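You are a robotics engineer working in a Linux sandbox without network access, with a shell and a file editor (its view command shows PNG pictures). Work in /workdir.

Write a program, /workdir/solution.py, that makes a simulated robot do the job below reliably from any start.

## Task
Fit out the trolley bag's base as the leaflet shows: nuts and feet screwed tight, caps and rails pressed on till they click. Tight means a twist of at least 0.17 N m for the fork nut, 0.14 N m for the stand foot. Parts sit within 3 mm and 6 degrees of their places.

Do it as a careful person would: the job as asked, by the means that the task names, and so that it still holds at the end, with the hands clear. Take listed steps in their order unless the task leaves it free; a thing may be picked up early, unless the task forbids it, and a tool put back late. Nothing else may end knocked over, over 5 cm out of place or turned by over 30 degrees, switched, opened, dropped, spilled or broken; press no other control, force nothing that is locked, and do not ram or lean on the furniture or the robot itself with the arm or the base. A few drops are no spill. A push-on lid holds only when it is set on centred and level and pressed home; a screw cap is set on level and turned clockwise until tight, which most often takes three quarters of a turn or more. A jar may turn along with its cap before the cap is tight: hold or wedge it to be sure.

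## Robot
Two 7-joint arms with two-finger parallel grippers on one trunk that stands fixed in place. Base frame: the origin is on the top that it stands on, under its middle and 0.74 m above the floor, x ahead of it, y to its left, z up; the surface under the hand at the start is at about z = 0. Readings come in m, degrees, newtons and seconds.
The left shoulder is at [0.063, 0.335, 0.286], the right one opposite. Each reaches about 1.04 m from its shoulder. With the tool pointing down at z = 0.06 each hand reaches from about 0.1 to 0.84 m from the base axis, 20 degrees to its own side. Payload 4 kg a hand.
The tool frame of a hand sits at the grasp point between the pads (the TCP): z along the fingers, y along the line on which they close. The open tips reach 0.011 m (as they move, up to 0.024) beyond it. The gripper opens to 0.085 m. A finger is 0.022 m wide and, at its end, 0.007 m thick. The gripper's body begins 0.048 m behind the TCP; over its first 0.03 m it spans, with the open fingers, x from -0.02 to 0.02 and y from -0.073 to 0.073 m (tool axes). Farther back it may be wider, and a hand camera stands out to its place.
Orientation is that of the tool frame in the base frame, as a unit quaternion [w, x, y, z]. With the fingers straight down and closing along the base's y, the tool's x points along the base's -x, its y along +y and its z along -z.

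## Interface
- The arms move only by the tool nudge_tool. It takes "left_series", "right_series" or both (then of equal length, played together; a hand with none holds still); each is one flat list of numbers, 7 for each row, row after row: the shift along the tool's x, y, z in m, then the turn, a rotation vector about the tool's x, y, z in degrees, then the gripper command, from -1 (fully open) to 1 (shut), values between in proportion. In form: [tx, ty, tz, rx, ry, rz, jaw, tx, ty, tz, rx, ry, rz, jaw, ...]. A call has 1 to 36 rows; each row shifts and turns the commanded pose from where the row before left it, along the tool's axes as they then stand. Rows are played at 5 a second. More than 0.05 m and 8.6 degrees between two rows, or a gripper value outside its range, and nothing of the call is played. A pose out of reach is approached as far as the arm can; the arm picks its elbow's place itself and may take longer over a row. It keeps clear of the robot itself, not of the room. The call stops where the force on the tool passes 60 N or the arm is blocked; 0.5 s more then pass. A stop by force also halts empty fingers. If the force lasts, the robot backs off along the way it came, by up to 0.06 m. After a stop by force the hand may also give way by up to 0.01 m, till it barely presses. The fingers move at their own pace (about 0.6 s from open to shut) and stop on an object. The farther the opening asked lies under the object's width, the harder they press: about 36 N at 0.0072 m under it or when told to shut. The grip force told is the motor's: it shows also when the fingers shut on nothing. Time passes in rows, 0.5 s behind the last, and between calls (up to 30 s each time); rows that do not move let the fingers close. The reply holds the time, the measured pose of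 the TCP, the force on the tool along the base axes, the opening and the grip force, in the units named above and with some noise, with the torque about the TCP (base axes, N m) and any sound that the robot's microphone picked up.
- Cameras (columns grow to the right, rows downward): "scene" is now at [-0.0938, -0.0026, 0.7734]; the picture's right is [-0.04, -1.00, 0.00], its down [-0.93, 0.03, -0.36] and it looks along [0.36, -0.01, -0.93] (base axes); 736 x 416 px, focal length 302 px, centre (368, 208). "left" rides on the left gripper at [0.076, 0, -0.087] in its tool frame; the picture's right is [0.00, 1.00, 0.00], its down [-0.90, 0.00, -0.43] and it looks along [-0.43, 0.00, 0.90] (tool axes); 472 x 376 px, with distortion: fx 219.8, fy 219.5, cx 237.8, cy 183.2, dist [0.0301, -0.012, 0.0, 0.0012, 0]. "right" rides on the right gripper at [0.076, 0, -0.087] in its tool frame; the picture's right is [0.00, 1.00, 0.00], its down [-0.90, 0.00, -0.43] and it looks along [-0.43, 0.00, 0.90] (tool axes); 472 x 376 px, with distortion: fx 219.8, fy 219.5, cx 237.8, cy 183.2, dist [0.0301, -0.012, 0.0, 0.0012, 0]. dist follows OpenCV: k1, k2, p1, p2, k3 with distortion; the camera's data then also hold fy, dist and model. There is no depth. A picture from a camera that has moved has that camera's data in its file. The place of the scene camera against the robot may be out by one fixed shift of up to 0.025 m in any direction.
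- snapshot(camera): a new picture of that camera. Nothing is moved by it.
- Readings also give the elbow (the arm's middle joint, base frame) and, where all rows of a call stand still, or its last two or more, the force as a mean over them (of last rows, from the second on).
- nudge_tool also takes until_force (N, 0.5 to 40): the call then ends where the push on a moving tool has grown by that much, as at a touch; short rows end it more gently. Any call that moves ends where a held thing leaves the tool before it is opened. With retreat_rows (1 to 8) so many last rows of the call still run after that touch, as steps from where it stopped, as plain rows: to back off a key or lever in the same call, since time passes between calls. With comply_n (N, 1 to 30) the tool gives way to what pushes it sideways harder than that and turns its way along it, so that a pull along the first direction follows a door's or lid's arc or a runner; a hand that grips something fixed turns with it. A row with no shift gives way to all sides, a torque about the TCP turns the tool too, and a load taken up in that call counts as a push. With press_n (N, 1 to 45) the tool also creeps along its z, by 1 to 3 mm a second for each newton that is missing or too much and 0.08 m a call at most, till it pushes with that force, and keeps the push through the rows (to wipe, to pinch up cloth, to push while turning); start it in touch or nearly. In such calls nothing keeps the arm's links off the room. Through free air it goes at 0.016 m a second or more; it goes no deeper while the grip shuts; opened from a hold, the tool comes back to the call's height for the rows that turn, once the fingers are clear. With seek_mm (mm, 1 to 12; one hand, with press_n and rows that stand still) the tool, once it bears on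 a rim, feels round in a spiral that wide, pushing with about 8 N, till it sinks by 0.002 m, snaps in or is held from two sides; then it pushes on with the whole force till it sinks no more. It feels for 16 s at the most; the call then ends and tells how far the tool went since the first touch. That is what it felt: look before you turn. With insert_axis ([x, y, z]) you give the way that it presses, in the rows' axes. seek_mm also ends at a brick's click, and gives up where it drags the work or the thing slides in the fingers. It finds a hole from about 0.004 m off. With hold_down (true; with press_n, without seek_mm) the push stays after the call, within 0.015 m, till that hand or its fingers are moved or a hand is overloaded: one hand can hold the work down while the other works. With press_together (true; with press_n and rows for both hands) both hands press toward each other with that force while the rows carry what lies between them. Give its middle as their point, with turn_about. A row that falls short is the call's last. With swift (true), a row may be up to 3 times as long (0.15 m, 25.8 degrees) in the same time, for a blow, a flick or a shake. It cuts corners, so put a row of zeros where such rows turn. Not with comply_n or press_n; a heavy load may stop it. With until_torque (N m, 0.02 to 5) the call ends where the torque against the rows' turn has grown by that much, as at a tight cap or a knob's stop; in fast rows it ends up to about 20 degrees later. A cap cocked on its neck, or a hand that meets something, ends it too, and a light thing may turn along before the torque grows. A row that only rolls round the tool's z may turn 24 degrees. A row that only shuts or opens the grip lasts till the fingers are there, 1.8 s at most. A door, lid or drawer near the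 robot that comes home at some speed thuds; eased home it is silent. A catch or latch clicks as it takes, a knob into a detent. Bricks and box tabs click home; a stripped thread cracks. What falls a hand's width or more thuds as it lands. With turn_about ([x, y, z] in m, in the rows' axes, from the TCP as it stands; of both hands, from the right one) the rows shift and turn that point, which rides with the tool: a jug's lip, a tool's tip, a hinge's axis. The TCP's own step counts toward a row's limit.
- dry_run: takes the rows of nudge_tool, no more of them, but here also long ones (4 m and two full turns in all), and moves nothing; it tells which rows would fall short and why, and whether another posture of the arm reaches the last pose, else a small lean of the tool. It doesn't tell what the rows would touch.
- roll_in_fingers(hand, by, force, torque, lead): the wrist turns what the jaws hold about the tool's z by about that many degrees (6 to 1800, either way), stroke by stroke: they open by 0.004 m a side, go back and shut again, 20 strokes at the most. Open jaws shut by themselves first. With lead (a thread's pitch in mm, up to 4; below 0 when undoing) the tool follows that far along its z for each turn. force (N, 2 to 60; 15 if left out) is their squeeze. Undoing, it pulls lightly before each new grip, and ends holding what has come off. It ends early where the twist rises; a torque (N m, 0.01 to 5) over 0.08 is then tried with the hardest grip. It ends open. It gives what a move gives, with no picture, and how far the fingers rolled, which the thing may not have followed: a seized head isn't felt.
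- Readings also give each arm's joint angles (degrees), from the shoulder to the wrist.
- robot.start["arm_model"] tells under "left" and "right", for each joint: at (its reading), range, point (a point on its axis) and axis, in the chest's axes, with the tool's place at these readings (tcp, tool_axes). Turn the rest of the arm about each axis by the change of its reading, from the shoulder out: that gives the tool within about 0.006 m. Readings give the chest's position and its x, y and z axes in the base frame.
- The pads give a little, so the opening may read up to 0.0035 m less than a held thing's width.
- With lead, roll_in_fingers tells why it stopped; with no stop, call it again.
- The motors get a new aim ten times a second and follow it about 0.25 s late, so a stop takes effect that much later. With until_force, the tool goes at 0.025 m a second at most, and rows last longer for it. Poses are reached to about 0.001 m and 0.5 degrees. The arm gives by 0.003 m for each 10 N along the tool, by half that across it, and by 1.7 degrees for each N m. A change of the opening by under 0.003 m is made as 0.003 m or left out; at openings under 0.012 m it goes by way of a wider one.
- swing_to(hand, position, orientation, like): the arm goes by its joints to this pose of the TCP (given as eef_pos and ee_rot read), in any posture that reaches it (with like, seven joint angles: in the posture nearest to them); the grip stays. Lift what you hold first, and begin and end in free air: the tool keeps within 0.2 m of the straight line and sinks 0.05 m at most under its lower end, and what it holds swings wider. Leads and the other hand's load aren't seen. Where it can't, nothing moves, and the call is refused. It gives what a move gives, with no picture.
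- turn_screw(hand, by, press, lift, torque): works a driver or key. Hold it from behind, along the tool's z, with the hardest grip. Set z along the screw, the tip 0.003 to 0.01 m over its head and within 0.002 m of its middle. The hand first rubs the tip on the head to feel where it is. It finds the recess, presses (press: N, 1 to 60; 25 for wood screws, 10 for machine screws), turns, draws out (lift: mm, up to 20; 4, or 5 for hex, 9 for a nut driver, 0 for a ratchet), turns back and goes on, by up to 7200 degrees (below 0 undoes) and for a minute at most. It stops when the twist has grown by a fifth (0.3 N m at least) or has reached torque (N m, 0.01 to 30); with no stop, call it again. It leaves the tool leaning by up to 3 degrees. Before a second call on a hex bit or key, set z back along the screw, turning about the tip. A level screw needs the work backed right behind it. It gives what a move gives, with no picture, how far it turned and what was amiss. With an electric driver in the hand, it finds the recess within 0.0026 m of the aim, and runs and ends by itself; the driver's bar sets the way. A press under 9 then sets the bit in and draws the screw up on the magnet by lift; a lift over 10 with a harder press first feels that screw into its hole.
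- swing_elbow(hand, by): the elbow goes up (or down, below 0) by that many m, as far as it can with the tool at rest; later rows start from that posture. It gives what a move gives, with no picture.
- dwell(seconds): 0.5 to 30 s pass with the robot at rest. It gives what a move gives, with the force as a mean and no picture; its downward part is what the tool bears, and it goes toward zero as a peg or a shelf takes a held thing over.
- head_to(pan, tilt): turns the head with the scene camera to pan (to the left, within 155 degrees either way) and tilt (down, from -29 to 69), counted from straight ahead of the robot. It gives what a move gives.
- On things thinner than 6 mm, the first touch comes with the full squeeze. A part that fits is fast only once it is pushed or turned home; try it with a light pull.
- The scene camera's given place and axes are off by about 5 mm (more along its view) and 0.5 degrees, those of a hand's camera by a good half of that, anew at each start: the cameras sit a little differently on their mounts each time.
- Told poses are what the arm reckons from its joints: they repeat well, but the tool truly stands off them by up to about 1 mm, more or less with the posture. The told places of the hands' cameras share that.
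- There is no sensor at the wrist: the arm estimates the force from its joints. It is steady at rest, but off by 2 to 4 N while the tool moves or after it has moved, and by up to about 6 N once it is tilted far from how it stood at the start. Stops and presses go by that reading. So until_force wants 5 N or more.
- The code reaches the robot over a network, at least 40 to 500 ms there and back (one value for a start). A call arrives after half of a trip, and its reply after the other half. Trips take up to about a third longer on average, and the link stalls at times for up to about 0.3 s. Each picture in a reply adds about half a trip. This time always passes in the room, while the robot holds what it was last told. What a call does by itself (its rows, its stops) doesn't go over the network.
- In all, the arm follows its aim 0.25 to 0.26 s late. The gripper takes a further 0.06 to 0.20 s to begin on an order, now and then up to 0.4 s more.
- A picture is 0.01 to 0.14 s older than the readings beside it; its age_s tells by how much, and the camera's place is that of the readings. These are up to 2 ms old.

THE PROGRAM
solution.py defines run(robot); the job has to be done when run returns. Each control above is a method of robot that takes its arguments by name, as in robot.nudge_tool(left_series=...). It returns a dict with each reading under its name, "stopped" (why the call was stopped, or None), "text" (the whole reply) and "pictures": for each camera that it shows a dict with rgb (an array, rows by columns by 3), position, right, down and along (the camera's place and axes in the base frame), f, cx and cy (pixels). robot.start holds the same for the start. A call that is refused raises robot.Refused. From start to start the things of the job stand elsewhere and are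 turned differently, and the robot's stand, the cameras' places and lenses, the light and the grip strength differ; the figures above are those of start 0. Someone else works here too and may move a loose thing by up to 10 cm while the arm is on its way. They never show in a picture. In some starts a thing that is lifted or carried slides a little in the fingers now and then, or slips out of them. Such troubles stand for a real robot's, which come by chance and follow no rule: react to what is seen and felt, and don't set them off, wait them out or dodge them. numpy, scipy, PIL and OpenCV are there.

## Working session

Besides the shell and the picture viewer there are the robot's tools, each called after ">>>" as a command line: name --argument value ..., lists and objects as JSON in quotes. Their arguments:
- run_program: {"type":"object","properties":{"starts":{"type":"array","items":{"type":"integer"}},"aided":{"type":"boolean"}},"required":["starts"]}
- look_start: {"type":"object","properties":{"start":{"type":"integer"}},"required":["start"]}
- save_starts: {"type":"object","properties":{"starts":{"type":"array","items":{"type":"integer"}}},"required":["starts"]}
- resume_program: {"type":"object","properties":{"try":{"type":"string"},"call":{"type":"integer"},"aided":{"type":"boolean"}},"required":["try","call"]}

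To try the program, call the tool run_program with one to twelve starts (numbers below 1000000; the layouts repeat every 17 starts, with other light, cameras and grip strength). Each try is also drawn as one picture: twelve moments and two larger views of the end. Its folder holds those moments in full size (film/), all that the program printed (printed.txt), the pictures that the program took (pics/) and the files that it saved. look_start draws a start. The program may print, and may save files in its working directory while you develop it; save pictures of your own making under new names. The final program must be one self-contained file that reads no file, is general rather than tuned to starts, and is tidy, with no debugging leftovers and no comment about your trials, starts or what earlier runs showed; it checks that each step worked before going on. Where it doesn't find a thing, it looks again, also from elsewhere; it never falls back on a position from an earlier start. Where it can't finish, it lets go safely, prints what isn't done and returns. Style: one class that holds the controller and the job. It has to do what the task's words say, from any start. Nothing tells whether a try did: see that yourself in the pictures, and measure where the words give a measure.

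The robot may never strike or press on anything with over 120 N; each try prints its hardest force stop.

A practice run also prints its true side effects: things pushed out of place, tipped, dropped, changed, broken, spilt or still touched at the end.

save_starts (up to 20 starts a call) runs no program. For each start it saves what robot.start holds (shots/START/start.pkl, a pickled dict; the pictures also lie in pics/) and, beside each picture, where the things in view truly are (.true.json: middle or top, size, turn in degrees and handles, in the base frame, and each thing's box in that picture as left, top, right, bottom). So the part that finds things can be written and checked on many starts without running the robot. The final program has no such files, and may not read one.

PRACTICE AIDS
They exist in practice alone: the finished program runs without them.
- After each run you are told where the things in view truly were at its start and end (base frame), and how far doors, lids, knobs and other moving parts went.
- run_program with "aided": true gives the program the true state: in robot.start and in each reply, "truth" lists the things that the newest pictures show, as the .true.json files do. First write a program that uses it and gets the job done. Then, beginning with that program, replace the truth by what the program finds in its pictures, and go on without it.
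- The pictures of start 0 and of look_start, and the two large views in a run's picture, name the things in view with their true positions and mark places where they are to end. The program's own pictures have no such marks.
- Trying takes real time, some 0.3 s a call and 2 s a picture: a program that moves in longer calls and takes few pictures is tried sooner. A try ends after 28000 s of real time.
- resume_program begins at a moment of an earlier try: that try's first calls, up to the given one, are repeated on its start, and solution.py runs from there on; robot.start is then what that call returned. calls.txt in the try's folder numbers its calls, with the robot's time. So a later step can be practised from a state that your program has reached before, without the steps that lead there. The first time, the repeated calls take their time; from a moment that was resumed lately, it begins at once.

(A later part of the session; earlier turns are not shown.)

```bash
cd /workdir && cat src/c_vision.py src/d_arm.py
```

```text
# ---------------------------------------------------------------- cameras and model fitting

def make_view(picture, mount):
    """A picture with its camera; `mount` is how the camera truly sits against its told place."""
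    axes = Rotation.from_matrix(np.array([picture["right"], picture["down"], picture["along"]], float).T)
    told = pose_of(picture["position"], axes.as_matrix())
    return Bag(told=told, pose=told @ mount, focal=np.array([picture["f"], picture.get("fy", picture["f"])]),
               centre=np.array([picture["cx"], picture["cy"]]), dist=np.array(picture.get("dist", np.zeros(5)), float),
               image=np.array(picture["rgb"], np.float32), matter=None, blind=None)


def project(view, points):
    local = (np.asarray(points, float).reshape(-1, 3) - view.pose[:3, 3]) @ view.pose[:3, :3]
    x, y = (local[:, :2] / np.maximum(local[:, 2:], 1e-3)).clip(-1.9, 1.9).T
    k1, k2, p1, p2, _ = view.dist
    r2 = x * x + y * y
    gain = 1 + k1 * r2 + k2 * np.minimum(r2, 2.5) ** 2
    return np.c_[x * gain + 2 * p1 * x * y + p2 * (r2 + 2 * x * x),
                 y * gain + 2 * p2 * x * y + p1 * (r2 + 2 * y * y)] * view.focal + view.centre


def rays_through(view, pixels):
    matrix = np.array([[view.focal[0], 0, view.centre[0]], [0, view.focal[1], view.centre[1]], [0, 0, 1]])
    flat = cv2.undistortPoints(np.array(pixels, float).reshape(-1, 1, 2), matrix, view.dist).reshape(-1, 2)
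    return np.c_[flat, np.ones(len(flat))] @ view.pose[:3, :3].T


def on_level(view, pixels, height):
    rays = rays_through(view, pixels)
    return view.pose[:3, 3] + rays * (height - view.pose[2, 3]) / np.minimum(rays[:, 2:], -1e-3)


def in_frame(view, pixels, border=3):
    return ((pixels >= border) & (pixels < np.array(view.image.shape[1::-1]) - border)).all(-1)


def sample(image, pixels):
    pixels = np.asarray(pixels, np.float32)
    if not len(pixels):
        return np.zeros(pixels.shape[:-1] + image.shape[2:], image.dtype)
    flat = pixels.reshape(len(pixels), -1, 2)
    values = cv2.remap(image, flat[..., 0], flat[..., 1], cv2.INTER_LINEAR, borderMode=cv2.BORDER_REPLICATE)
    return values.reshape(pixels.shape[:-1] + image.shape[2:])


def seen_edges(shape, pose, view, others=()):
    """The shape's edge points that this view shows, each with its pixel and its normal in the picture."""
    eye = carry(inverse(pose), view.pose[:3, 3])
    rays = shape.points - eye
    front1, front2 = (rays * shape.face1).sum(1) < 0, (rays * shape.face2).sum(1) < 0
    index = np.flatnonzero((front1 != front2) | (front1 & shape.sharp))
    rays, limb = rays[index], (front1 != front2)[index]
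    across = unit(np.cross(rays, shape.tangents[index]))
    across *= np.where((across * (shape.face1 + shape.face2)[index]).sum(1) < 0, -1, 1)[:, None]
    depth = np.linalg.norm(rays, axis=1)
    keep = first_hit(shape, eye, rays + across * 0.05 * MM) > 1 - 0.6 * MM / depth
    outline = limb & np.isinf(first_hit(shape, eye, rays + across * (depth * 1.5 / view.focal[0])[:, None]))
    world = carry(pose, shape.points[index])
    pixels = project(view, world)
    along = project(view, world + shape.tangents[index] @ pose[:3, :3].T * 0.1 * MM) - pixels
    scale = np.linalg.norm(along, axis=1) + 1e-9
    normals = np.c_[-along[:, 1], along[:, 0]] / scale[:, None]
    outward = project(view, world + across @ pose[:3, :3].T * 0.1 * MM) - pixels
    normals *= np.where((normals * outward).sum(1) < 0, -1, 1)[:, None]
    keep &= in_frame(view, pixels) & ((world - view.pose[:3, 3]) @ view.pose[:3, 2] > 0.02)
    if view.blind is not None and keep.any():
        keep &= sample(view.blind, pixels) == 0
    for other, other_pose in others:
        if keep.any():
            back = inverse(other_pose)
            other_eye = carry(back, view.pose[:3, 3])
            keep[keep] = first_hit(other, other_eye, carry(back, world[keep]) - other_eye) > 1 - 0.6 * MM / depth[keep]
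    weights = np.minimum(shape.lengths[index] * scale / (0.1 * MM), 4.0) / 2
    return Bag(points=shape.points[index][keep], pixels=pixels[keep], normals=normals[keep], outline=outline[keep],
               weights=weights[keep])


def seek_edges(view, edges, reach):
    """For each edge point, how far along its normal the picture's edge lies, and how clear it is (0 to 1)."""
    steps = np.arange(-reach - 2, reach + 2.01, 0.5)
    line = edges.pixels[:, None] + edges.normals[:, None] * steps[:, None]
    side = edges.normals[:, None, ::-1] * (-0.7, 0.7)
    profile = sum(sample(view.image, line + side * k) for k in (-1, 0, 1)) / 3
    slope = np.linalg.norm(profile[:, 4:] + profile[:, 3:-1] - profile[:, 1:-3] - profile[:, :-4], axis=2) / 3
    inner = slope[:, 1:-1]
    places = steps[3:-3]
    merit = np.where((inner >= slope[:, :-2]) & (inner > slope[:, 2:]), inner / (inner + 10), 0)
    if view.matter is not None:
        matter = sample(view.matter, line)
        drop = matter[:, :-6] - matter[:, 6:]
        merit *= np.where(edges.outline[:, None], np.clip(0.45 + 0.8 * drop, 0.1, 1), 1)
    best = (merit * np.exp(-0.5 * (places / reach) ** 2)).argmax(1)
    row = np.arange(len(best))
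    before, peak, after = slope[row, best], slope[row, best + 1], slope[row, best + 2]
    offsets = places[best] + 0.25 * np.clip((after - before) / (2 * peak - before - after + 1e-6), -1, 1)
    return offsets, np.where(merit[row, best] > 0, np.clip((peak - 2.5) / 6, 0, 1), 0)


def stiffness(spreads, axes=np.eye(3)):
    """The weight of a belief in a pose, from its spreads in mm along these axes and in degrees about them."""
    frame = np.kron(np.eye(2), axes[:3, :3])
    return frame @ np.diag(np.r_[np.array(spreads[:3]) * MM, np.radians(spreads[3:])] ** -2.0) @ frame.T


def twist_between(start, end):
    return np.r_[end[:3, 3] - start[:3, 3], rotation_vector(end[:3, :3] @ start[:3, :3].T)]


def refine(shape, pose, views, reaches, belief, others=(), camera=None):
    """Pulls the shape's edges onto those of the pictures, held by a belief (a pose and its stiffness).

    With `camera`, the stiffness of the belief that the camera sits as told, its mount is fitted as well,
    and with it the arm's small error in each view.
    """
    unknowns, beliefs = [pose], [belief]
    if camera is not None:
        unknowns += [inverse(views[0].told) @ views[0].pose] + [np.eye(4)] * len(views)
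        beliefs += [(np.eye(4), camera)] + [(np.eye(4), stiffness((0.5, 0.5, 0.5, 0.1, 0.1, 0.1)))] * len(views)
    hold = block_diag(*(weight for _, weight in beliefs))
    for reach in reaches:
        rows, found = [], []
        for index, view in enumerate(views):
            edges = seen_edges(shape, unknowns[0], view, others)
            world, told = carry(unknowns[0], edges.points), view.told[:3, :3]
            pull = np.array([((project(view, world + 0.1 * MM * axis) - edges.pixels) * edges.normals).sum(1)
                             for axis in (X, Y, Z)]).T / (0.1 * MM)
            blocks = [np.c_[pull, np.cross(world - unknowns[0][:3, 3], pull)]]
            if camera is not None:
                ride = -np.c_[pull @ told, np.cross(world - view.pose[:3, 3], pull) @ told]
                blocks += [ride] + [ride * (k == index) for k in range(len(views))]
            rows.append(np.hstack(blocks))
            found.append(np.c_[(*seek_edges(view, edges, reach), edges.weights)] if len(world) else np.zeros((0, 3)))
        rows, (offsets, clear, weights) = np.vstack(rows), np.vstack(found).T
        wanted = np.concatenate([twist_between(now, then) for now, (then, _) in zip(unknowns, beliefs)])
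        step = np.zeros(len(hold))
        for tolerance in reach * np.array([1, 0.6, 0.4, 0.3, 0.25, 0.25]):
            trust = weights * clear / (1 + ((offsets - rows @ step) / tolerance) ** 2) ** 2 / max(0.7, 0.2 * reach) ** 2
            normal = rows.T @ (rows * trust[:, None]) + hold
            step = np.linalg.solve(normal, rows.T @ (trust * offsets) + hold @ wanted)
        unknowns = [twisted(now, twist) for now, twist in zip(unknowns, step.reshape(-1, 6))]
        for view, error in zip(views, unknowns[2:]):
            view.pose = view.told @ error @ unknowns[1]
    agreed = (weights * clear * np.exp(-0.5 * ((offsets - rows @ step) / 0.7) ** 2)).sum()
    return Bag(pose=unknowns[0], mount=unknowns[:2][-1], agreed=agreed, length=weights.sum(),
               share=agreed / max(weights.sum(), 1e-9), spread=np.sqrt(np.diag(np.linalg.inv(normal))))

# ---------------------------------------------------------------- the arms

def other_hand(hand):
    return HANDS[hand == "left"]


def make_arm(model, chest):
    """The arm's joint axes with all joints at zero, in the base frame."""
    undo, axes, points = pose_of(chest), [], []
    for at, point, axis in zip(model["at"], np.array(model["point"]), np.array(model["axis"])):
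        axes.append(undo[:3, :3] @ unit(axis))
        points.append(carry(undo, point))
        undo = undo @ pose_of(point) @ turn(axis, -at) @ pose_of(-point)
    axes, points = np.array(axes), np.array(points)
    tool = undo @ pose_of(model["tcp"], np.array(model["tool_axes"]).T)
    return Bag(axes=axes, points=points, tool=tool, signs=np.sign(axes.sum(1)), limits=np.array(model["range"]),
               shoulder=np.r_[points[0, :2], points[1, 2]], upper=points[3, 2] - points[1, 2],
               fore=points[5, 2] - points[3, 2], wrist=tool[2, 3] - points[5, 2])


def forward(arm, joints):
    """The tool's pose, and the shoulder, elbow and wrist, at these joint angles."""
    pose, places = np.eye(4), []
    for angle, point, axis in zip(np.radians(joints), arm.points, arm.axes):
        places.append(pose[:3, :3] @ point + pose[:3, 3])
        spin = rotation(axis * angle)
        pose = pose @ pose_of(point - spin @ point, spin)
    return pose @ arm.tool, np.array(places)[1::2]


def postures(arm, tool, swivels):
    """Joint angles and elbow places that reach the pose, with the elbow swung from straight up by each angle."""
    line = tool[:3, 3] - arm.wrist * tool[:3, 2] - arm.shoulder
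    span = np.linalg.norm(line)
    if not 0.2 < span < arm.upper + arm.fore - 0.01:
        return np.zeros((0, 7)), np.zeros((0, 3))
    along = (span ** 2 + arm.upper ** 2 - arm.fore ** 2) / (2 * span)
    side = unit(np.cross(line, Z) + 1e-9)
    swivels = np.radians(swivels)[:, None]
    upper = line / span * along + math.sqrt(arm.upper ** 2 - along ** 2) * (
        np.cos(swivels) * np.cross(side, line / span) + np.sin(swivels) * side)
    found = []
    for lean in (1, -1):
        q1 = np.arctan2(lean * upper[:, 1], lean * upper[:, 0])
        q2 = lean * np.arccos(upper[:, 2] / arm.upper)
        frame = Rotation.from_euler("ZY", np.c_[q1, q2])
        fore = frame.inv().apply(line - upper)
        q3, q4 = np.arctan2(fore[:, 1], fore[:, 0]), np.arccos(fore[:, 2] / arm.fore)
        rest = (frame * Rotation.from_euler("ZY", np.c_[q3, q4])).inv().as_matrix() @ tool[:3, :3] @ arm.tool[:3, :3].T
        for bend in (1, -1):
            found.append(np.c_[q1, q2, q3, q4, np.arctan2(bend * rest[:, 1, 2], bend * rest[:, 0, 2]),
                               bend * np.arccos(rest[:, 2, 2].clip(-1, 1)),
                               np.arctan2(bend * rest[:, 2, 1], -bend * rest[:, 2, 0])])
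    return np.degrees(np.vstack(found)) * arm.signs, np.tile(arm.shoulder + upper, (4, 1))


def tip_reach(width):
    """How far the finger tips reach beyond the TCP at this opening."""
    return (math.sqrt(57.5 ** 2 - (width / MM / 2 - 5.7) ** 2) - 33) * MM


@functools.lru_cache(None)
def hand_model(millimetres):
    """The hand at this opening in the tool frame: the pieces that its camera sees, and points all over it."""
    def both_sides(half, outline):
        return [np.array([(x, side * y, z) for x in (-half, half) for y, z in outline]) * MM for side in (1, -1)]

    gap, tip = millimetres / 2, tip_reach(millimetres * MM) / MM
    knuckle = 60 + 15 * millimetres / 85
    fingers = (both_sides(11, [(gap, tip), (gap + 7.3, tip), (gap, tip - 38), (gap + 7.3, tip - 38)])
               + both_sides(8, [(gap + 7, tip - 4), (gap + 14, tip - 12), (gap + 16, tip - 45), (gap + 2, tip - 45)]))
    links = (both_sides(14, [(gap + 10, tip - 42), (gap + 31, tip - 45), (knuckle, -67), (knuckle - 8, -92), (30, -80)])
             + both_sides(19.5, [(gap, tip - 43), (gap + 15, tip - 43), (22, -66), (5, -62)]))
    palm = [box(-16, 16, -20, 20, -80, -48), lathe([(38, -170), (38, -72), (25, -60)], sides=12)]
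    fittings = [box(30, 97, -15, 15, -118, -84), box(-55, -28, -22, 22, -118, -84), box(0, 80, -44, 44, -168, -140)]
    return Bag(shape=make_shape(fingers + links + palm, spacing=100), fingers=skin(fingers, 4),
               body=skin(links + palm + fittings, 12))
```

```bash
cd /workdir && cat src/e_kit.py
```

```text
# ---------------------------------------------------------------- the kit, in mm

def make_kind(name, colours, pieces, rings, rests, pinches, twins=(), round_=False, count=2, crease=50):
    """A kind of part. Rests are the directions in it that may point down; the first is that of its place.

    A pinch is a closing direction, the point between the pads, the width there, and how far the tips may pass that
    point, best first. Twins are turns that leave the part as it was; a round part also keeps under any spin.
    """
    shape = make_shape(pieces, rings, crease=crease)
    grasps = []
    for rank, (closing, point, width, depths) in enumerate(pinches):
        leans = [0] if round_ and closing[2] else np.arange(0, 360, 7.5)
        for (lesser, depth), lean in itertools.product(enumerate(depths), leans):
            along = turn(closing, lean)[:3, :3] @ (-X if closing[2] else -Z)
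            for side in (1,) if round_ else (1, -1):
                axes = np.c_[np.cross(side * closing, along), side * closing, along]
                pose = pose_of(np.array(point) * MM + along * (depth * MM - tip_reach(width * MM)), axes)
                grasps.append(Bag(pose=pose, width=width * MM, cost=rank + 0.6 * lesser))
    spins = [turn(Z, angle) for angle in (range(0, 360, 15) if round_ else (0,))]
    return Bag(name=name, shape=shape, skin=skin(pieces, 4), rests=unit(rests), grasps=grasps, round=round_, count=count,
               colours=colours, twins=np.array([twin @ spin for twin in (np.eye(4), *twins) for spin in spins]))


def on_both_sides(*pieces, axis=1):
    return [piece * np.where(np.arange(3) == axis, side, 1) for piece in pieces for side in (1, -1)]


FORK = make_kind(
    "wheel fork", "grey",
    [box(-47, 47, -19, 19, 0, 5), *on_both_sides(box(6, 40, 11.6, 19, 5, 47)),
     box(6, 9, -11.6, 11.6, 5, 9.3), box(37, 40, -11.6, 11.6, 5, 9.3)],
    [ring((-33, 0, 5), Z, 3.6), ring((23, 0, 5), Z, 4.6), ring((-33, 0, 0), -Z, 3.6), ring((23, 0, 0), -Z, 4.6),
     *(ring((23, side * y, 35), side * facing * Y, 4.5) for y, facing in ((19, 1), (11.6, -1)) for side in (1, -1))],
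    [-Z, Y, -Y, Z, (0.99, 0, 0.15), (-0.62, 0, 0.78)],
    [(Y, (23, 0, 30), 38, (10, 2)), (X, (23, 15.3, 32), 34, (8, 2)), (X, (23, -15.3, 32), 34, (8, 2))])
NUT = make_kind(
    "fork nut", "shiny", [lathe([(12.5, -4), (12.5, 8)]), lathe([(7.5, -8), (7.5, -4)])],
    [ring((0, 0, side * 8), side * Z, 2.8) for side in (1, -1)],
    [-Z, X, Z, (0.75, 0, -0.66)], [(Y, (0, 0, 2), 25, (6, 3, 0))], round_=True)
WHEEL = make_kind(
    "wheel", "dark", [lathe([(23, -10.5), (27, -7.2), (28, 0), (27, 7.2), (23, 10.5)], sides=40)],
    [ring((0, 0, side * 10.5), side * Z, radius) for side in (1, -1) for radius in (4.2, 19.2)],
    [X, -Z], [(Z, (0, 0, 0), 21, (-15,)), (Y, (0, 0, 0), 56, (4,))], twins=[turn(X, 180)], round_=True)
PIN = make_kind(
    "axle pin", "shiny", [lathe([(7, -14), (7.9, -13), (7.9, 0)]), lathe([(3.7, 0), (3.7, 47.4), (2.2, 49)], sides=20)], [],
    [X, (0.996, 0, 0.09), -Z], [(Y, (0, 0, -13.5), 16, (5, 3))], round_=True)
AXLE_CAP = make_kind(
    "axle cap", "yellow", [lathe([(9, 0), (8.9, 15.9)])], [ring((0, 0, 0), -Z, 4.1), band(11, 9)],
    [X, -Z, Z], [(Y, (0, 0, 14), 18, (2.7,)), (Y, (0, 0, 8), 18, (4, 0))], round_=True)
FOOT = make_kind(
    "stand foot", "grey", [lathe([(17, 0), (14, 62)])], [ring((0, 0, 0), -Z, 3), band(56, 14.3)],
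    [-Z, (1, 0, 0.048), Z], [(Y, (0, 0, 40), 31, (12, 5)), (Y, (0, 0, 24), 32, (6,))], round_=True)
RAIL = make_kind(
    "skid rail", "dark", [np.vstack([box(-46, 46, -9, 9, 0, 9), box(-35.6, 35.6, -9, 9, 17, 17)])],
    [ring((side * 35, 0, 0), -Z, 3.2) for side in (1, -1)],
    [-Z, Y, Z], [(Y, (0, 0, 8.5), 18, (5, 2)), (Y, (15, 0, 8.5), 18, (4,)), (Z, (0, 0, 8.5), 17, (-3,))],
    twins=[turn(Z, 180)], crease=30)
HANDLE = make_kind(
    "grab handle", "dark",
    [box(-60, 60, -11, 11, 0, 5), rounded_box(33, 9.7, 2, [(1, 23.5), (0, 24.5), (0, 32), (1.6, 33.7)]),
     *on_both_sides(box(25, 33, -8.8, 8.8, 5, 23.5), axis=0)],
    [ring((side * 48, 0, z), facing * Z, 3.6) for side in (1, -1) for z, facing in ((5, 1), (0, -1))],
    [-Z, (0, 1, 0.04), Z], [(Y, (0, 0, 28), 19.6, (10, 5)), (X, (0, 0, 24), 66, (6, 2))], twins=[turn(Z, 180)], count=1)
HANDLE_CAP = make_kind(
    "handle cap", "shiny", [lathe([(8.4, 0), (8.3, 13.9)])], [ring((0, 0, 0), -Z, 3), band(9.7, 8.4)],
    [-Z, X, Z], [(Y, (0, 0, 7), 17, (4.5, 2.5)), (Y, (0, 0, 9), 17, (1.5, 0))], round_=True)
KINDS = (FORK, NUT, WHEEL, PIN, AXLE_CAP, FOOT, RAIL, HANDLE, HANDLE_CAP)

# The pan's frame lies in the middle of its top, with x towards the leaflet; the bench is given in that frame.
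PAN_TOP, BOARD_TOP = 37 * MM, 8.8 * MM
PAN = make_shape([rounded_box(95, 140, 16, [(0, -28), (0, -3), (0.9, -0.9), (3, 0)])], spacing=5)
STUDS = make_shape([lathe([(3, 0), (3, height - 0.8), (2.2, height)], x, side * y, 16) for side in (1, -1)
                    for x, y, height in ((-66, 108, 11), (-66, 48, 14), (-2, 42, 7.3), (68, 42, 7.3), (6, 108, 21))])
FITTED_PAN = make_shape(PAN.pieces + STUDS.pieces, spacing=3)
BOARD = make_shape([box(-116, 212, -380, 380, -37, -28.2)], spacing=10)
TABLE = make_shape([box(-900, 900, -1500, 1500, -300, -37)], spacing=1000)
HOLDERS = make_shape(on_both_sides(box(-106, -55, 100, 151, -28, -8), box(55, 106, 100, 151, -28, -8),
                                   box(-34, -12, 303, 317, -28, -18), box(24, 37, 269, 301, -28, -13),
                                   box(145, 151, 152, 178, -28, -22), box(179, 185, 152, 178, -28, -22),
                                   box(58, 66, 104, 112, 0, 5)), spacing=10)
LETTERING = make_shape([box(-35, -25, -28, 28, 0, 0.1), box(-112, -99, 273, 368, -28.2, -28.1)], spacing=100)
BACKDROP = make_shape([np.vstack([box(238, 500, -285, 285, -37, -37), box(385, 500, -285, 285, 245, 245)]),
                       box(410, 500, -1200, 1200, -37, 1000), box(208, 500, -1200, -408, -37, 75),
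                       box(-130, 130, -1200, -640, -37, 30), box(100, 500, 700, 1200, -37, 150)], spacing=100)
CRADLES = [(kind, shift(x * MM, side * y * MM, z * MM) @ turn(X, side * 90)) for side in (1, -1)
           for kind, x, y, z in ((WHEEL, 165, 165, 0), (PIN, 30.5, 305.3, -11), (AXLE_CAP, -23, 318, -11.4))]
WORK_AREA = box(-340, 400, -620, 620, 0, 0)
SPARE_PLACES = np.array([(33, 0, 0), (-20, 0, 0), (62, 0, 0), (150, 0, 0), *(
    (x, side * y, 0) for side in (1, -1) for x, y in ((185, 70), (-85, 215), (20, 215), (130, 250), (130, 350)))]) * MM


def make_slots():
    """The places of the parts in the leaflet's order.

    Each has the way in, how far out along it the part is still free, and how near it must come to have caught on.
    """
    slots = []
    for kind, (x, y, z), free, caught, host in (
            (FORK, (39, 108, 0), 24, 2.8, None), (NUT, (6, 108, 13), 19, 11, FORK), (WHEEL, (62, 108, 35), 43, 4, FORK),
            (PIN, (62, 127, 35), 53, 2.5, WHEEL), (AXLE_CAP, (62, 88.5, 35), 15, 4, PIN), (FOOT, (-66, 108, 0), 14, 7.5, None),
            (RAIL, (33, 42, 0), 10, 5.5, None), (HANDLE, (-66, 0, 0), 17, 3, None), (HANDLE_CAP, (-66, 48, 5), 12, 11, HANDLE)):
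        for side in (1, -1)[:kind.count]:
            spin = turn(X, side * 90) if kind in (WHEEL, PIN, AXLE_CAP) else turn(Z, 90 * (kind is HANDLE))
            hosts = [slot for slot in slots if slot.kind is host and (slot.side == side or host.count == 1)]
            slots.append(Bag(kind=kind, side=side, pose=shift(x * MM, side * y * MM, z * MM) @ spin, free=free * MM,
                             way={PIN: -side * Y, AXLE_CAP: side * Y}.get(kind, -Z), caught=caught * MM,
                             hosts=hosts + (hosts[0].hosts if hosts else []), filled=False, done=False, tries=0, misses=0))
    return slots


@functools.lru_cache(4)
def assembly(slots, pan=True):
    """The parts in these slots as one shape, with or without the pan."""
    return make_shape(FITTED_PAN.pieces * pan + [carry(slot.pose, piece) for slot in slots for piece in slot.kind.shape.pieces],
                      spacing=3 if pan else 1.5)
```

```bash
cd /workdir && cat src/f_find.py
```

```text
# ---------------------------------------------------------------- telling parts from the bench

SURFACES = np.array([(81, 109, 95), (180, 151, 112), (203, 66, 83)], np.float32)  # mat, wood, pan
COARSE = 4


def ramp(value, low, high):
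    return np.clip((value - low) / (high - low), 0, 1)


def widened(mask, pixels):
    return cv2.dilate(mask.astype(np.uint8), cv2.getStructuringElement(cv2.MORPH_ELLIPSE, (2 * pixels + 1,) * 2)) > 0


def redness(view):
    red, green, blue = view.image.transpose(2, 0, 1)
    return ((red > 1.8 * green) & (blue > 0.85 * green)).astype(np.float32)


def spot_pan(view):
    """The pose of the red patch that has the pan's size, or None."""
    _, labels, stats, _ = cv2.connectedComponentsWithStats(redness(view).astype(np.uint8))
    for label in np.flatnonzero(stats[1:, cv2.CC_STAT_AREA] > 1000) + 1:
        points = on_level(view, np.argwhere(labels == label)[:, ::-1], PAN_TOP)[:, :2]
        centre, sides, angle = cv2.minAreaRect(points.astype(np.float32))
        if np.abs(np.sort(sides) - (PAN.high - PAN.low)[:2]).sum() < 0.05:
            return shift(*centre, PAN_TOP) @ turn(Z, (angle + 90 * (sides[0] > sides[1]) + 90) % 180 - 90)
    return None


def levelled(pan):
    return shift(*pan[:2, 3], PAN_TOP) @ turn(Z, heading(pan[:3, 0]))


def draw(canvas, shape, pixels):
    """Fills the shape's pieces, given the pixels of all its corners."""
    for piece in np.split((pixels * 16).round().astype(np.int32), np.cumsum([len(piece) for piece in shape.pieces[:-1]], dtype=int)):
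        cv2.fillConvexPoly(canvas, cv2.convexHull(piece), 1, cv2.LINE_8, 4)
    return canvas


def silhouette(view, shape, pose):
    canvas, corners = np.zeros(view.image.shape[:2], np.uint8), carry(pose, shape.corners)
    if ((corners - view.pose[:3, 3]) @ view.pose[:3, 2]).max() > 0.02:
        draw(canvas, shape, project(view, corners))
    return canvas > 0


def read_colours(view, pan):
    """Marks where the view is blocked, and how much each pixel differs from the bare bench."""
    height, width = view.image.shape[:2]
    grid = np.mgrid[:height // COARSE, :width // COARSE][::-1].reshape(2, -1).T * COARSE + (COARSE - 1) / 2
    eye, rays = view.pose[:3, 3], unit(rays_through(view, grid))

    def hit(shape, pose=pan):
        return first_hit(shape, carry(inverse(pose), eye), rays @ pose[:3, :3])

    def picture(mask):
        return cv2.resize(mask.reshape(height // COARSE, -1).astype(np.float32), (width, height)) > 0.3

    ground = carry(inverse(pan), on_level(view, grid, 0))[:, :2]
    blocked = ((ground < WORK_AREA.min(0)[:2]) | (ground > WORK_AREA.max(0)[:2])).any(1)
    for solid in ((BACKDROP, pan), *view.hands):
        blocked |= np.isfinite(hit(*solid))
    for start, end, radius in view.links:
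        balls = np.linspace(start, end, 2 + int(np.linalg.norm(end - start) / 0.025)) - eye
        blocked |= ((balls ** 2).sum(1) - np.maximum(rays @ balls.T, 0) ** 2 < (radius - 0.007) ** 2).any(1)
    view.blind = widened(picture(blocked), 3).astype(np.uint8)
    on_pan, on_holders = hit(PAN), hit(HOLDERS)
    view.busy = (widened(picture((on_holders < on_pan) | np.isfinite(hit(LETTERING))), 2)
                 | widened(silhouette(view, STUDS, pan), 3))
    surface = np.where(on_pan < on_holders, 2, np.isfinite(np.minimum(hit(BOARD), on_pan)).astype(int))
    smooth = cv2.GaussianBlur(view.image, (0, 0), 0.7)
    shown = ~blocked if (~blocked).sum() > 50 else np.ones(len(grid), bool)
    smooth /= np.median(sample(smooth, grid[shown]) / SURFACES[surface[shown]], axis=0).clip(0.2).astype(np.float32)
    near = [widened(picture(surface == k), 5) for k in range(3)]
    difference = np.full((height, width), 9, np.float32)
    palette = [(SURFACES[0], near[0], 0.4), (SURFACES[1], near[1], 0.5)]
    palette += [(SURFACES[2] + sheen, near[2], 0.25) for sheen in (-20, 0, 25)]
    palette += [(SURFACES[2] + share * (SURFACES[k] - SURFACES[2]), near[2] & near[k], 0.4)
                for k in (0, 1) for share in (0.25, 0.5, 0.75)]
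    for colour, where, shade in palette:
        light = np.clip(smooth[where] @ colour / (colour @ colour), shade, 1.4)[:, None]
        off = np.linalg.norm(smooth[where] / light - colour, axis=1) / np.linalg.norm(colour)
        difference[where] = np.minimum(difference[where], off)
    view.matter, view.tone = ramp(difference, 0.045, 0.105).astype(np.float32), smooth
    view.likeness = {kind.colours: likeness(view, kind.colours) for kind in KINDS}


def likeness(view, colours):
    """For each pixel, from -1 to 1, whether it may show a part of these colours."""
    red, green, blue = view.tone.transpose(2, 0, 1)
    yellow = ramp(1 - blue / (green + 8), 0.4, 0.55) * ramp(green / (red + 8), 0.5, 0.65)
    bright = (red + green + blue) / 3
    fitting = {"yellow": yellow, "shiny": (1 - yellow) * ramp(bright, 25, 75), "grey": (1 - yellow) * ramp(bright, 5, 45) * ramp(bright, 220, 160),
               "dark": (1 - yellow) * ramp(bright, 150, 80)}[colours]
    bare = 0.35 if colours == "shiny" else 1
    return (view.matter * (1.5 * fitting - 0.5) - bare * (1 - view.matter)).astype(np.float32)


def weigh(view, others):
    """Prepares the view's evidence for parts beyond those that are known."""
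    taken = np.zeros(view.blind.shape, bool)
    for shape, pose in others:
        taken |= silhouette(view, shape, pose)
    view.trust = (np.where(view.busy, 0.3, 1) * (view.blind == 0) * ~widened(taken, 2)).astype(np.float32)
    view.evidence = {colours: like * view.trust for colours, like in view.likeness.items()}


def ground_under(pan, points):
    x, y = carry(inverse(pan), points)[:, :2].T
    inside = [(x > shape.low[0]) & (x < shape.high[0]) & (y > shape.low[1]) & (y < shape.high[1]) for shape in (PAN, BOARD)]
    return np.select(inside, (PAN_TOP, BOARD_TOP), 0)


def settled(kind, rest, pose, pan):
    """The pose let down on the bench on that rest, tipping over the board's edge where its middle lies beyond it."""
    middle = carry(pose, kind.skin.mean(0))
    pose = pose_of(middle) @ aligning(pose[:3, :3] @ rest, -Z) @ pose_of(-middle) @ pose
    x, y = carry(inverse(pan), middle)[:2]
    edges = [(x - BOARD.high[0], Y), (BOARD.low[0] - x, -Y), (y - BOARD.high[1], -X), (BOARD.low[1] - y, X)]
    hinge, best = pan[:3, :3] @ max(edges, key=lambda edge: edge[0])[1], None
    for angle in range(0, 56, 2):
        tipped = pose_of(middle) @ turn(hinge, angle) @ pose_of(-middle) @ pose
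        points = carry(tipped, kind.skin)
        lift = (ground_under(pan, points) - points[:, 2]).max()
        if best and lift > best[0] + 0.2 * MM:
            break
        if not best or lift < best[0] - 0.02 * MM:
            best = lift, moved(tipped, Z * lift)
    return best[1]


def stances(kind, rest):
    """The part on this rest at all headings, its middle over the origin."""
    base = aligning(rest, -Z)
    base[:3, 3] = -carry(base, kind.shape.middle)
    base[2, 3] -= carry(base, kind.shape.corners)[:, 2].min()
    poses = [turn(Z, yaw) @ base for yaw in range(0, 360, 15)]
    half = any(apart(poses[0] @ twin, poses[12])[1] < 5 for twin in kind.twins)
    return poses[:1] if kind.round and abs(rest[2]) == 1 else poses[:12] if half else poses


def screen(views, place, kinds, reach):
    """Slides each stance's shadow over the views' evidence near the place; yields the best scores and poses."""
    cell = 2 * MM
    half, moves = 60, round(reach / cell)
    steps = np.arange(-half - moves, half + moves + 1) * cell
    plane = place + np.stack(np.meshgrid(steps, steps, 0), -1).reshape(-1, 3)
    flattened = []
    for view in views:
        pixels = project(view, plane).reshape(len(steps), -1, 2)
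        inside = in_frame(view, pixels, 0)
        flattened.append({colours: sample(evidence, pixels) * inside for colours, evidence in view.evidence.items()})
    for kind in kinds:
        for rest in kind.rests:
            tried = []
            for stance in stances(kind, rest):
                corners, total = carry(stance, kind.shape.corners), 0
                for view, flat in zip(views, flattened):
                    eye = view.pose[:3, 3] - place
                    shadow = (eye + (corners - eye) * (eye[2] / np.maximum(eye[2] - corners[:, 2:], 0.01)))[:, :2]
                    shadow = np.clip(shadow / cell + half, 0, 2 * half)
                    (left, top), (right, bottom) = shadow.min(0).astype(int), shadow.max(0).astype(int) + 1
                    template = draw(np.zeros((bottom - top, right - left), np.float32), kind.shape, shadow - (left, top))
                    total += cv2.matchTemplate(flat[kind.colours][top:bottom + 2 * moves, left:right + 2 * moves],
                                               template, cv2.TM_CCORR)
                _, score, _, (x, y) = cv2.minMaxLoc(total)
                tried.append((score, moved(stance, place + np.array([x - moves, y - moves, 0]) * cell)))
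            while tried:
                score, pose = max(tried, key=lambda entry: entry[0])
                yield score, kind, rest, pose
                tried = [entry for entry in tried if apart(entry[1], pose)[1] > (40 if kind.shape.radius < 0.02 else 130)]


def pixel_size(view, point):
    return np.linalg.norm(point - view.pose[:3, 3]) / view.focal[0]


def scored(fit, kind, views):
    """Adds how well the fitted part explains the views."""
    fit.kind, fit.area, fit.cover = kind, 1e-9, 0
    for view in views:
        inside = silhouette(view, kind.shape, fit.pose)
        fit.area += view.trust[inside].sum()
        fit.cover += view.evidence[kind.colours][inside].sum()
    fit.score = fit.cover + 12 * (fit.agreed - 0.4 * fit.length)
    return fit


def plausible(fit):
    return fit.cover > max(0.15, 0.85 - fit.share) * fit.area and fit.share > 0.35 and fit.score > 60


def examine(kind, pose, views, pan, others, rest=None, spreads=(10, 10, 1, 0.7, 0.7, 15), slack=0.008, rounds=2):
    """Fits a part near the pose; given a rest, it lies on the bench with that side down."""
    middle = carry(pose, kind.shape.middle)
    reach = np.clip(slack / min(pixel_size(view, middle) for view in views), 3, 14)
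    for _ in range(rounds):
        if rest is not None:
            pose = settled(kind, rest, pose, pan)
        fit = refine(kind.shape, pose, views, (reach, max(2, reach / 2)), (pose, stiffness(spreads)), others)
        pose, reach = fit.pose, max(2, reach / 3)
    fit.rest = rest
    return scored(fit, kind, views)


def identify(views, place, pan, others, kinds=KINDS, reach=0.036):
    """The fits of the parts that may lie near the place."""
    def best_first(fits):
        return sorted(fits, key=lambda fit: -fit.score)

    place = np.r_[place[:2], ground_under(pan, [place])]
    ranked = sorted(screen(views, place, kinds, reach), key=lambda entry: -entry[0])
    rough = best_first(examine(kind, pose, views, pan, others, rest, slack=kind.shape.radius / 6 + 0.002, rounds=1)
                       for score, kind, rest, pose in ranked[:30] if score > 0.55 * ranked[0][0] > 0)
    fits = [examine(fit.kind, fit.pose, views, pan, others, fit.rest, slack=0.003) for fit in rough[:7]]
    for kind, pose in CRADLES:
        if kind in kinds and np.linalg.norm(carry(pan @ pose, kind.shape.middle)[:2] - place[:2]) < reach + 0.01:
            fits.append(examine(kind, pan @ pose, views, pan, others, spreads=(1, 3, 0.5, 1, 1, 2)))
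            fits[-1].score *= 1.5
    for fit in best_first(fits)[:2]:
        if fit.share < 0.65:
            fits.append(examine(fit.kind, fit.pose, views, pan, others, spreads=(5, 5, 4, 15, 15, 15), rounds=3))
            fits[-1].score -= 0.1 * abs(fits[-1].score) + 80
    return fits


def visible(view, points, others):
    """Which of the points the view shows."""
    pixels = project(view, points)
    seen = in_frame(view, pixels) & (sample(view.blind, pixels) == 0)
    for shape, pose in others:
        eye = carry(inverse(pose), view.pose[:3, 3])
        seen &= first_hit(shape, eye, carry(inverse(pose), points) - eye) > 0.995
    return seen


def blobs(view, pan):
    """The places where the view shows matter that no known part explains, the largest first."""
    mask = cv2.morphologyEx((view.matter * view.trust > 0.5).astype(np.uint8), cv2.MORPH_OPEN, np.ones((3, 3), np.uint8))
    depth = cv2.distanceTransform(mask, cv2.DIST_L2, 3)
    count, labels = cv2.connectedComponents(mask)
    inland = ~widened(np.pad(view.blind[1:-1, 1:-1], 1, constant_values=1), 7)
    found = []
    for label in np.flatnonzero(np.bincount(labels[inland], minlength=count)[1:] >= 12) + 1:
        pixels = np.argwhere(labels == label)[:, ::-1]
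        depths = depth[labels == label]
        core = pixels[depths.argmax()]
        level = ground_under(pan, on_level(view, core, PAN_TOP + 0.008))[0]
        if level < PAN_TOP:
            level = min(BOARD_TOP, ground_under(pan, on_level(view, core, BOARD_TOP + 0.01))[0])
        points = on_level(view, pixels, level + 0.012)
        size = pixel_size(view, points[depths.argmax()])
        near = points[np.linalg.norm(points - points[depths.argmax()], axis=1) < 0.045]
        if depths.max() * size > 3 * MM and len(near) * size ** 2 > 90 * MM ** 2:
            found.append((len(near) * size ** 2, near.mean(0)))
    return [place for _, place in sorted(found, key=lambda entry: -entry[0])]


def righting_angle(kind, rest, towards):
    """How far the part may be tipped off this rest, towards a direction in it, and still surely fall back."""
    downs = np.array([turn(np.cross(rest, towards), angle)[:3, :3] @ rest for angle in range(6, 70, 2)])
    heights = ((kind.skin - kind.skin.mean(0)) @ downs.T).max(0)
    return 2 * np.argmax(np.diff(heights, append=0) < 0)
```

```bash
cd /workdir && cat src/g_job.py
```

```text
# ---------------------------------------------------------------- the controller and the job

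OPEN = 0.085
TRAVEL_HEIGHT = 0.125
APPROACH = 0.055
MAX_LEAN = 58
TOUCH = 6
TIGHT = {NUT: 0.25, FOOT: 0.2}
CAMERA = pose_of((0.0763, 0, -0.0866), np.array([[0, 1, 0], [-0.9028, 0, -0.4301], [-0.4301, 0, 0.9028]]).T)
MAST = [(np.array(a), np.array(b), radius) for a, b, radius in (
    ((0, 0, 0), (0, 0, 0.05), 0.055), ((0.045, 0, 0.125), (-0.08, 0, 0.1), 0.047), ((0, 0, 0.13), (-0.17, 0, 0.7), 0.04))]
RETRIES = np.array([(0, 0), (0, 0), (1.5, 0), (-1.5, 0), (0, 1.5), (0, -1.5), (3, 0), (-3, 0)]) * MM
CELLS = np.mgrid[-0.33:0.24:0.02, -0.61:0.62:0.02, 0:1].T[0]


class Stuck(Exception):
    """A step that didn't work."""


class Fitter:
    def __init__(self, robot):
        self.robot = robot
        self.state = dict(robot.start)
        self.arms = {hand: make_arm(robot.start["arm_model"][hand], robot.start["chest position"]) for hand in HANDS}
        self.jaws = dict.fromkeys(HANDS, OPEN)
        self.parked = set()
        self.resting = {hand: self.links(hand, self.ranked_postures(hand, self.park_pose(hand))[0][1]) for hand in HANDS}
        self.mounts = {camera: np.eye(4) for camera in (*HANDS, "scene")}
        self.offsets = {hand: (self.tool(hand) @ CAMERA)[:3, 3] - robot.start["pictures"][hand]["position"] for hand in HANDS}
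        self.pan = None
        self.slots = make_slots()
        self.parts = []
        self.unseen = np.ones(CELLS.shape[:2])
        self.held = None
        self.clicks = 0

    # ------------------------------------------------------------ talking to the robot

    def call(self, control, **arguments):
        try:
            reply = getattr(self.robot, control)(**arguments)
        except self.robot.Refused as refusal:
            raise Stuck(str(refusal)) from None
        self.state.update(reply)
        self.clicks += bool(re.search(r"heard:.*(snap|click)", reply["text"]))
        if self.held and self.width(self.held.hand) < self.held.width - 0.008:
            self.lose()
        return reply

    def lose(self):
        held, self.held = self.held, None
        self.suspect(self.tool(held.hand)[:3, 3])
        raise Stuck(f"the {held.kind.name} slipped out of the fingers")

    def tool(self, hand):
        return pose_of(self.state[hand + "_eef_pos"], Rotation.from_quat(np.roll(self.state[hand + "_ee_rot"], -1)).as_matrix())

    def joints(self, hand):
        return np.array(self.state[hand + "_joint angles"])

    def width(self, hand):
        return self.state[hand + "_gripper_width"]

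    def play(self, hand, rows, **options):
        """Plays rows of a shift, a turn and an opening."""
        self.parked.discard(hand)
        for first in range(0, len(rows), 36):
            batch = np.array(rows[first:first + 36], float)
            self.jaws[hand] = batch[-1, 6]
            batch[:, 6] = np.clip(1 - 2 * batch[:, 6] / OPEN, -1, 1)
            reply = self.call("nudge_tool", **{hand + "_series": batch.ravel().tolist()}, **options)
            if reply["stopped"]:
                break
        return reply

    def slide(self, hand, goal, step=0.025, opening=None, **options):
        """Moves in a straight line; returns why it stopped short, if it did."""
        change = inverse(self.tool(hand)) @ goal
        spin = rotation_vector(change)
        count = max(1, math.ceil(max(np.linalg.norm(change[:3, 3]) / step, np.degrees(np.linalg.norm(spin)) / 8)))
        opening = self.jaws[hand] if opening is None else opening
        return self.play(hand, [[*rotation(-spin * k / count) @ change[:3, 3] / count, *np.degrees(spin) / count, opening]
                                for k in range(count)], **options)["stopped"]

    def feel(self, hand, goal, step=0.005):
        """Moves in a straight line till something is touched; returns how far short of the goal it ends."""
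        way = unit(goal[:3, 3] - self.tool(hand)[:3, 3])
        self.slide(hand, goal, step, until_force=TOUCH)
        return (goal[:3, 3] - self.tool(hand)[:3, 3]) @ way

    def settle(self, hand, goal):
        for _ in range(2):
            distance, angle = apart(self.tool(hand), goal)
            if distance > 0.35 * MM or angle > 0.3:
                self.slide(hand, goal, 0.01)

    def grip(self, hand, opening):
        return self.play(hand, [[0] * 6 + [opening]])

    # ------------------------------------------------------------ what is in the way

    def things(self, but=None):
        """The shapes and poses of the loose and the mounted parts."""
        return ([(part.kind.shape, part.pose) for part in self.parts if part is not but]
                + [(slot.kind.shape, self.pan @ slot.pose) for slot in self.slots if slot.filled and slot is not but])

    def obstacles(self, but=None):
        bench = () if self.pan is None else (TABLE, PAN, STUDS, BOARD, HOLDERS)
        return [(shape, self.pan) for shape in bench] + self.things(but)

    def links(self, hand, joints):
        """The arm as capsules from its foot to its finger tips."""
        tool, (shoulder, elbow, wrist) = forward(self.arms[hand], joints)
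        return [(shoulder * (1, 1, 0), shoulder, 0.055), (shoulder, elbow, 0.055), (elbow, wrist, 0.05),
                (wrist, carry(tool, -0.15 * Z), 0.045), (carry(tool, (0.015, 0, -0.13)), carry(tool, -0.04 * Z), 0.085)]

    def has_room(self, points, obstacles, gap):
        """Whether the points keep that far from all the obstacles."""
        points = points[points[:, 2] < TRAVEL_HEIGHT + gap]
        if not len(points):
            return True
        low, high = points.min(0), points.max(0)
        for shape, pose in obstacles:
            middle = carry(pose, shape.middle)
            if np.linalg.norm(middle - middle.clip(low, high)) < shape.radius + gap and gap_to(shape, pose, points, gap) < gap:
                return False
        return True

    def hand_has_room(self, tool, opening, obstacles, gap, back=0.0):
        """Whether the hand keeps that gap at the pose, and on its way there from farther back."""
        model, way = hand_model(round(opening / MM)), np.arange(0, back + MM, APPROACH / 3)[:, None, None] * Z
        return all(self.has_room(carry(tool, (points - way).reshape(-1, 3)), obstacles, gap + spare)
                   for points, spare in ((model.fingers, 0), (model.body, 0.003)))

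    def arm_is_clear(self, hand, joints, other_links, body):
        """Whether the arm and these points of its hand keep off the robot itself and the furniture."""
        def near_furniture(points, gap):
            return self.pan is not None and gap_to(BACKDROP, self.pan, points, gap) < gap

        own = self.links(hand, joints)
        if near_furniture(body, 0.015) or any(along_segment(a, b, body).min() < radius + 0.006
                                              for a, b, radius in MAST + other_links + own[:2]):
            return False
        for index, (start, end, thickness) in enumerate(own[1:4]):
            spine = np.linspace(start, end, 8)
            if spine[:, 2].min() < thickness + (0.06 if index == 2 else TRAVEL_HEIGHT) or near_furniture(spine, 0.07):
                return False
            others = MAST + other_links + own[:1] * (index == 2)
            if any(along_segment(a, b, spine).min() < radius + thickness + 0.01 for a, b, radius in others):
                return False
        return True

    def ranked_postures(self, hand, tool, start=None):
        """(cost, joints) of the postures that reach the pose, easiest first; the way from `start` counts too."""
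        arm, swivels = self.arms[hand], np.arange(-60.0, 61, 15)
        joints = postures(arm, tool, swivels)[0]
        spare = np.minimum(joints - arm.limits[:, 0], arm.limits[:, 1] - joints)
        cost = (np.resize(np.abs(swivels), len(joints)) / 15 + np.abs(joints[:, [2, 4]]).sum(1) / 60
                + (np.maximum(0, (20, 20, 20, 8, 20, 15, 20) - spare) / 4).sum(1))
        if start is not None:
            cost += np.abs(joints - start).max(1, initial=0) / 40
        return [(cost[k], joints[k]) for k in np.argsort(cost) if spare[k].min() > 1.5]

    def posture(self, hand, tool, opening, start=None, within=360):
        """The easiest posture for the pose that keeps clear, as (cost, joints), or None."""
        body = carry(tool, hand_model(round(opening / MM)).body)
        for cost, joints in self.ranked_postures(hand, tool, start)[:3]:
            if ((start is None or np.abs(joints - start).max() < within)
                    and self.arm_is_clear(hand, joints, self.resting[other_hand(hand)], body)):
                return cost, joints
        return None

    def outline(self, hand):
        """Points on the hand and what it holds, in the tool frame."""
        model = hand_model(round(self.width(hand) / MM))
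        load = [carry(self.held.in_hand, self.held.kind.skin)] if self.held and self.held.hand == hand else []
        return np.vstack([model.body, model.fingers[::4], *load])

    # ------------------------------------------------------------ getting about

    def raised(self, hand, tool, height=TRAVEL_HEIGHT):
        return moved(tool, Z * max(0, height - carry(tool, self.outline(hand))[:, 2].min()))

    def swing_is_clear(self, hand, end):
        start, points, other = self.joints(hand), self.outline(hand), other_hand(hand)
        other_links, obstacles = self.links(other, self.joints(other)), self.obstacles()
        for joints in np.linspace(start, end, 2 + int(np.abs(end - start).max() / 5))[1:]:
            cloud = carry(forward(self.arms[hand], joints)[0], points)
            if (cloud[:, 2].min() < 0.09 or not self.has_room(cloud, obstacles, 0.015)
                    or not self.arm_is_clear(hand, joints, other_links, cloud)):
                return False
        return True

    def swing(self, hand, goal, like=None):
        """Swings to the pose if the way is clear, into a posture like the given one."""
        for _, joints in self.ranked_postures(hand, goal, self.joints(hand) if like is None else like)[:5]:
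            if (like is None or np.abs(joints - like).max() < 100) and self.swing_is_clear(hand, joints):
                self.parked.discard(hand)
                held = self.held
                try:
                    self.call("swing_to", hand=hand, position=goal[:3, 3].tolist(), like=joints.tolist(),
                              orientation=np.roll(Rotation.from_matrix(goal[:3, :3]).as_quat(), 1).tolist())
                except Stuck:
                    if held is not self.held:
                        raise
                    continue
                return apart(self.tool(hand), goal)[0] < 0.01
        return False

    def lift(self, hand, height=TRAVEL_HEIGHT):
        lifted = self.raised(hand, self.tool(hand), height)
        if apart(lifted, self.tool(hand))[0] > 0.004 and self.ranked_postures(hand, lifted):
            self.slide(hand, lifted)

    def travel(self, hand, goal, like=None, make_way=True):
        """Lifts the hand clear, takes it over and lets it down to the pose."""
        if make_way:
            self.park(other_hand(hand))
        for height in TRAVEL_HEIGHT + np.array([0, 0.05, 0.12]):
            self.lift(hand, height)
            if self.swing(hand, self.raised(hand, goal, height), like):
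                break
        else:
            stops = [shift(x, SIDES[hand] * y, 0.32) @ pointing_down(yaw)
                     for x, y in ((0.42, 0.3), (0.35, 0.05)) for yaw in (180, 90, -90)]
            if not any(self.swing(hand, stop) and self.swing(hand, self.raised(hand, goal), like) for stop in stops):
                raise Stuck(f"the {hand} hand finds no clear way")
        if apart(self.tool(hand), goal)[0] > 0.004:
            self.slide(hand, goal)

    def park_pose(self, hand):
        return shift(0.27, SIDES[hand] * 0.58, 0.33) @ pointing_down(SIDES[hand] * -60)

    def park(self, hand):
        if hand not in self.parked:
            self.travel(hand, self.park_pose(hand), make_way=False)
            self.parked.add(hand)
```

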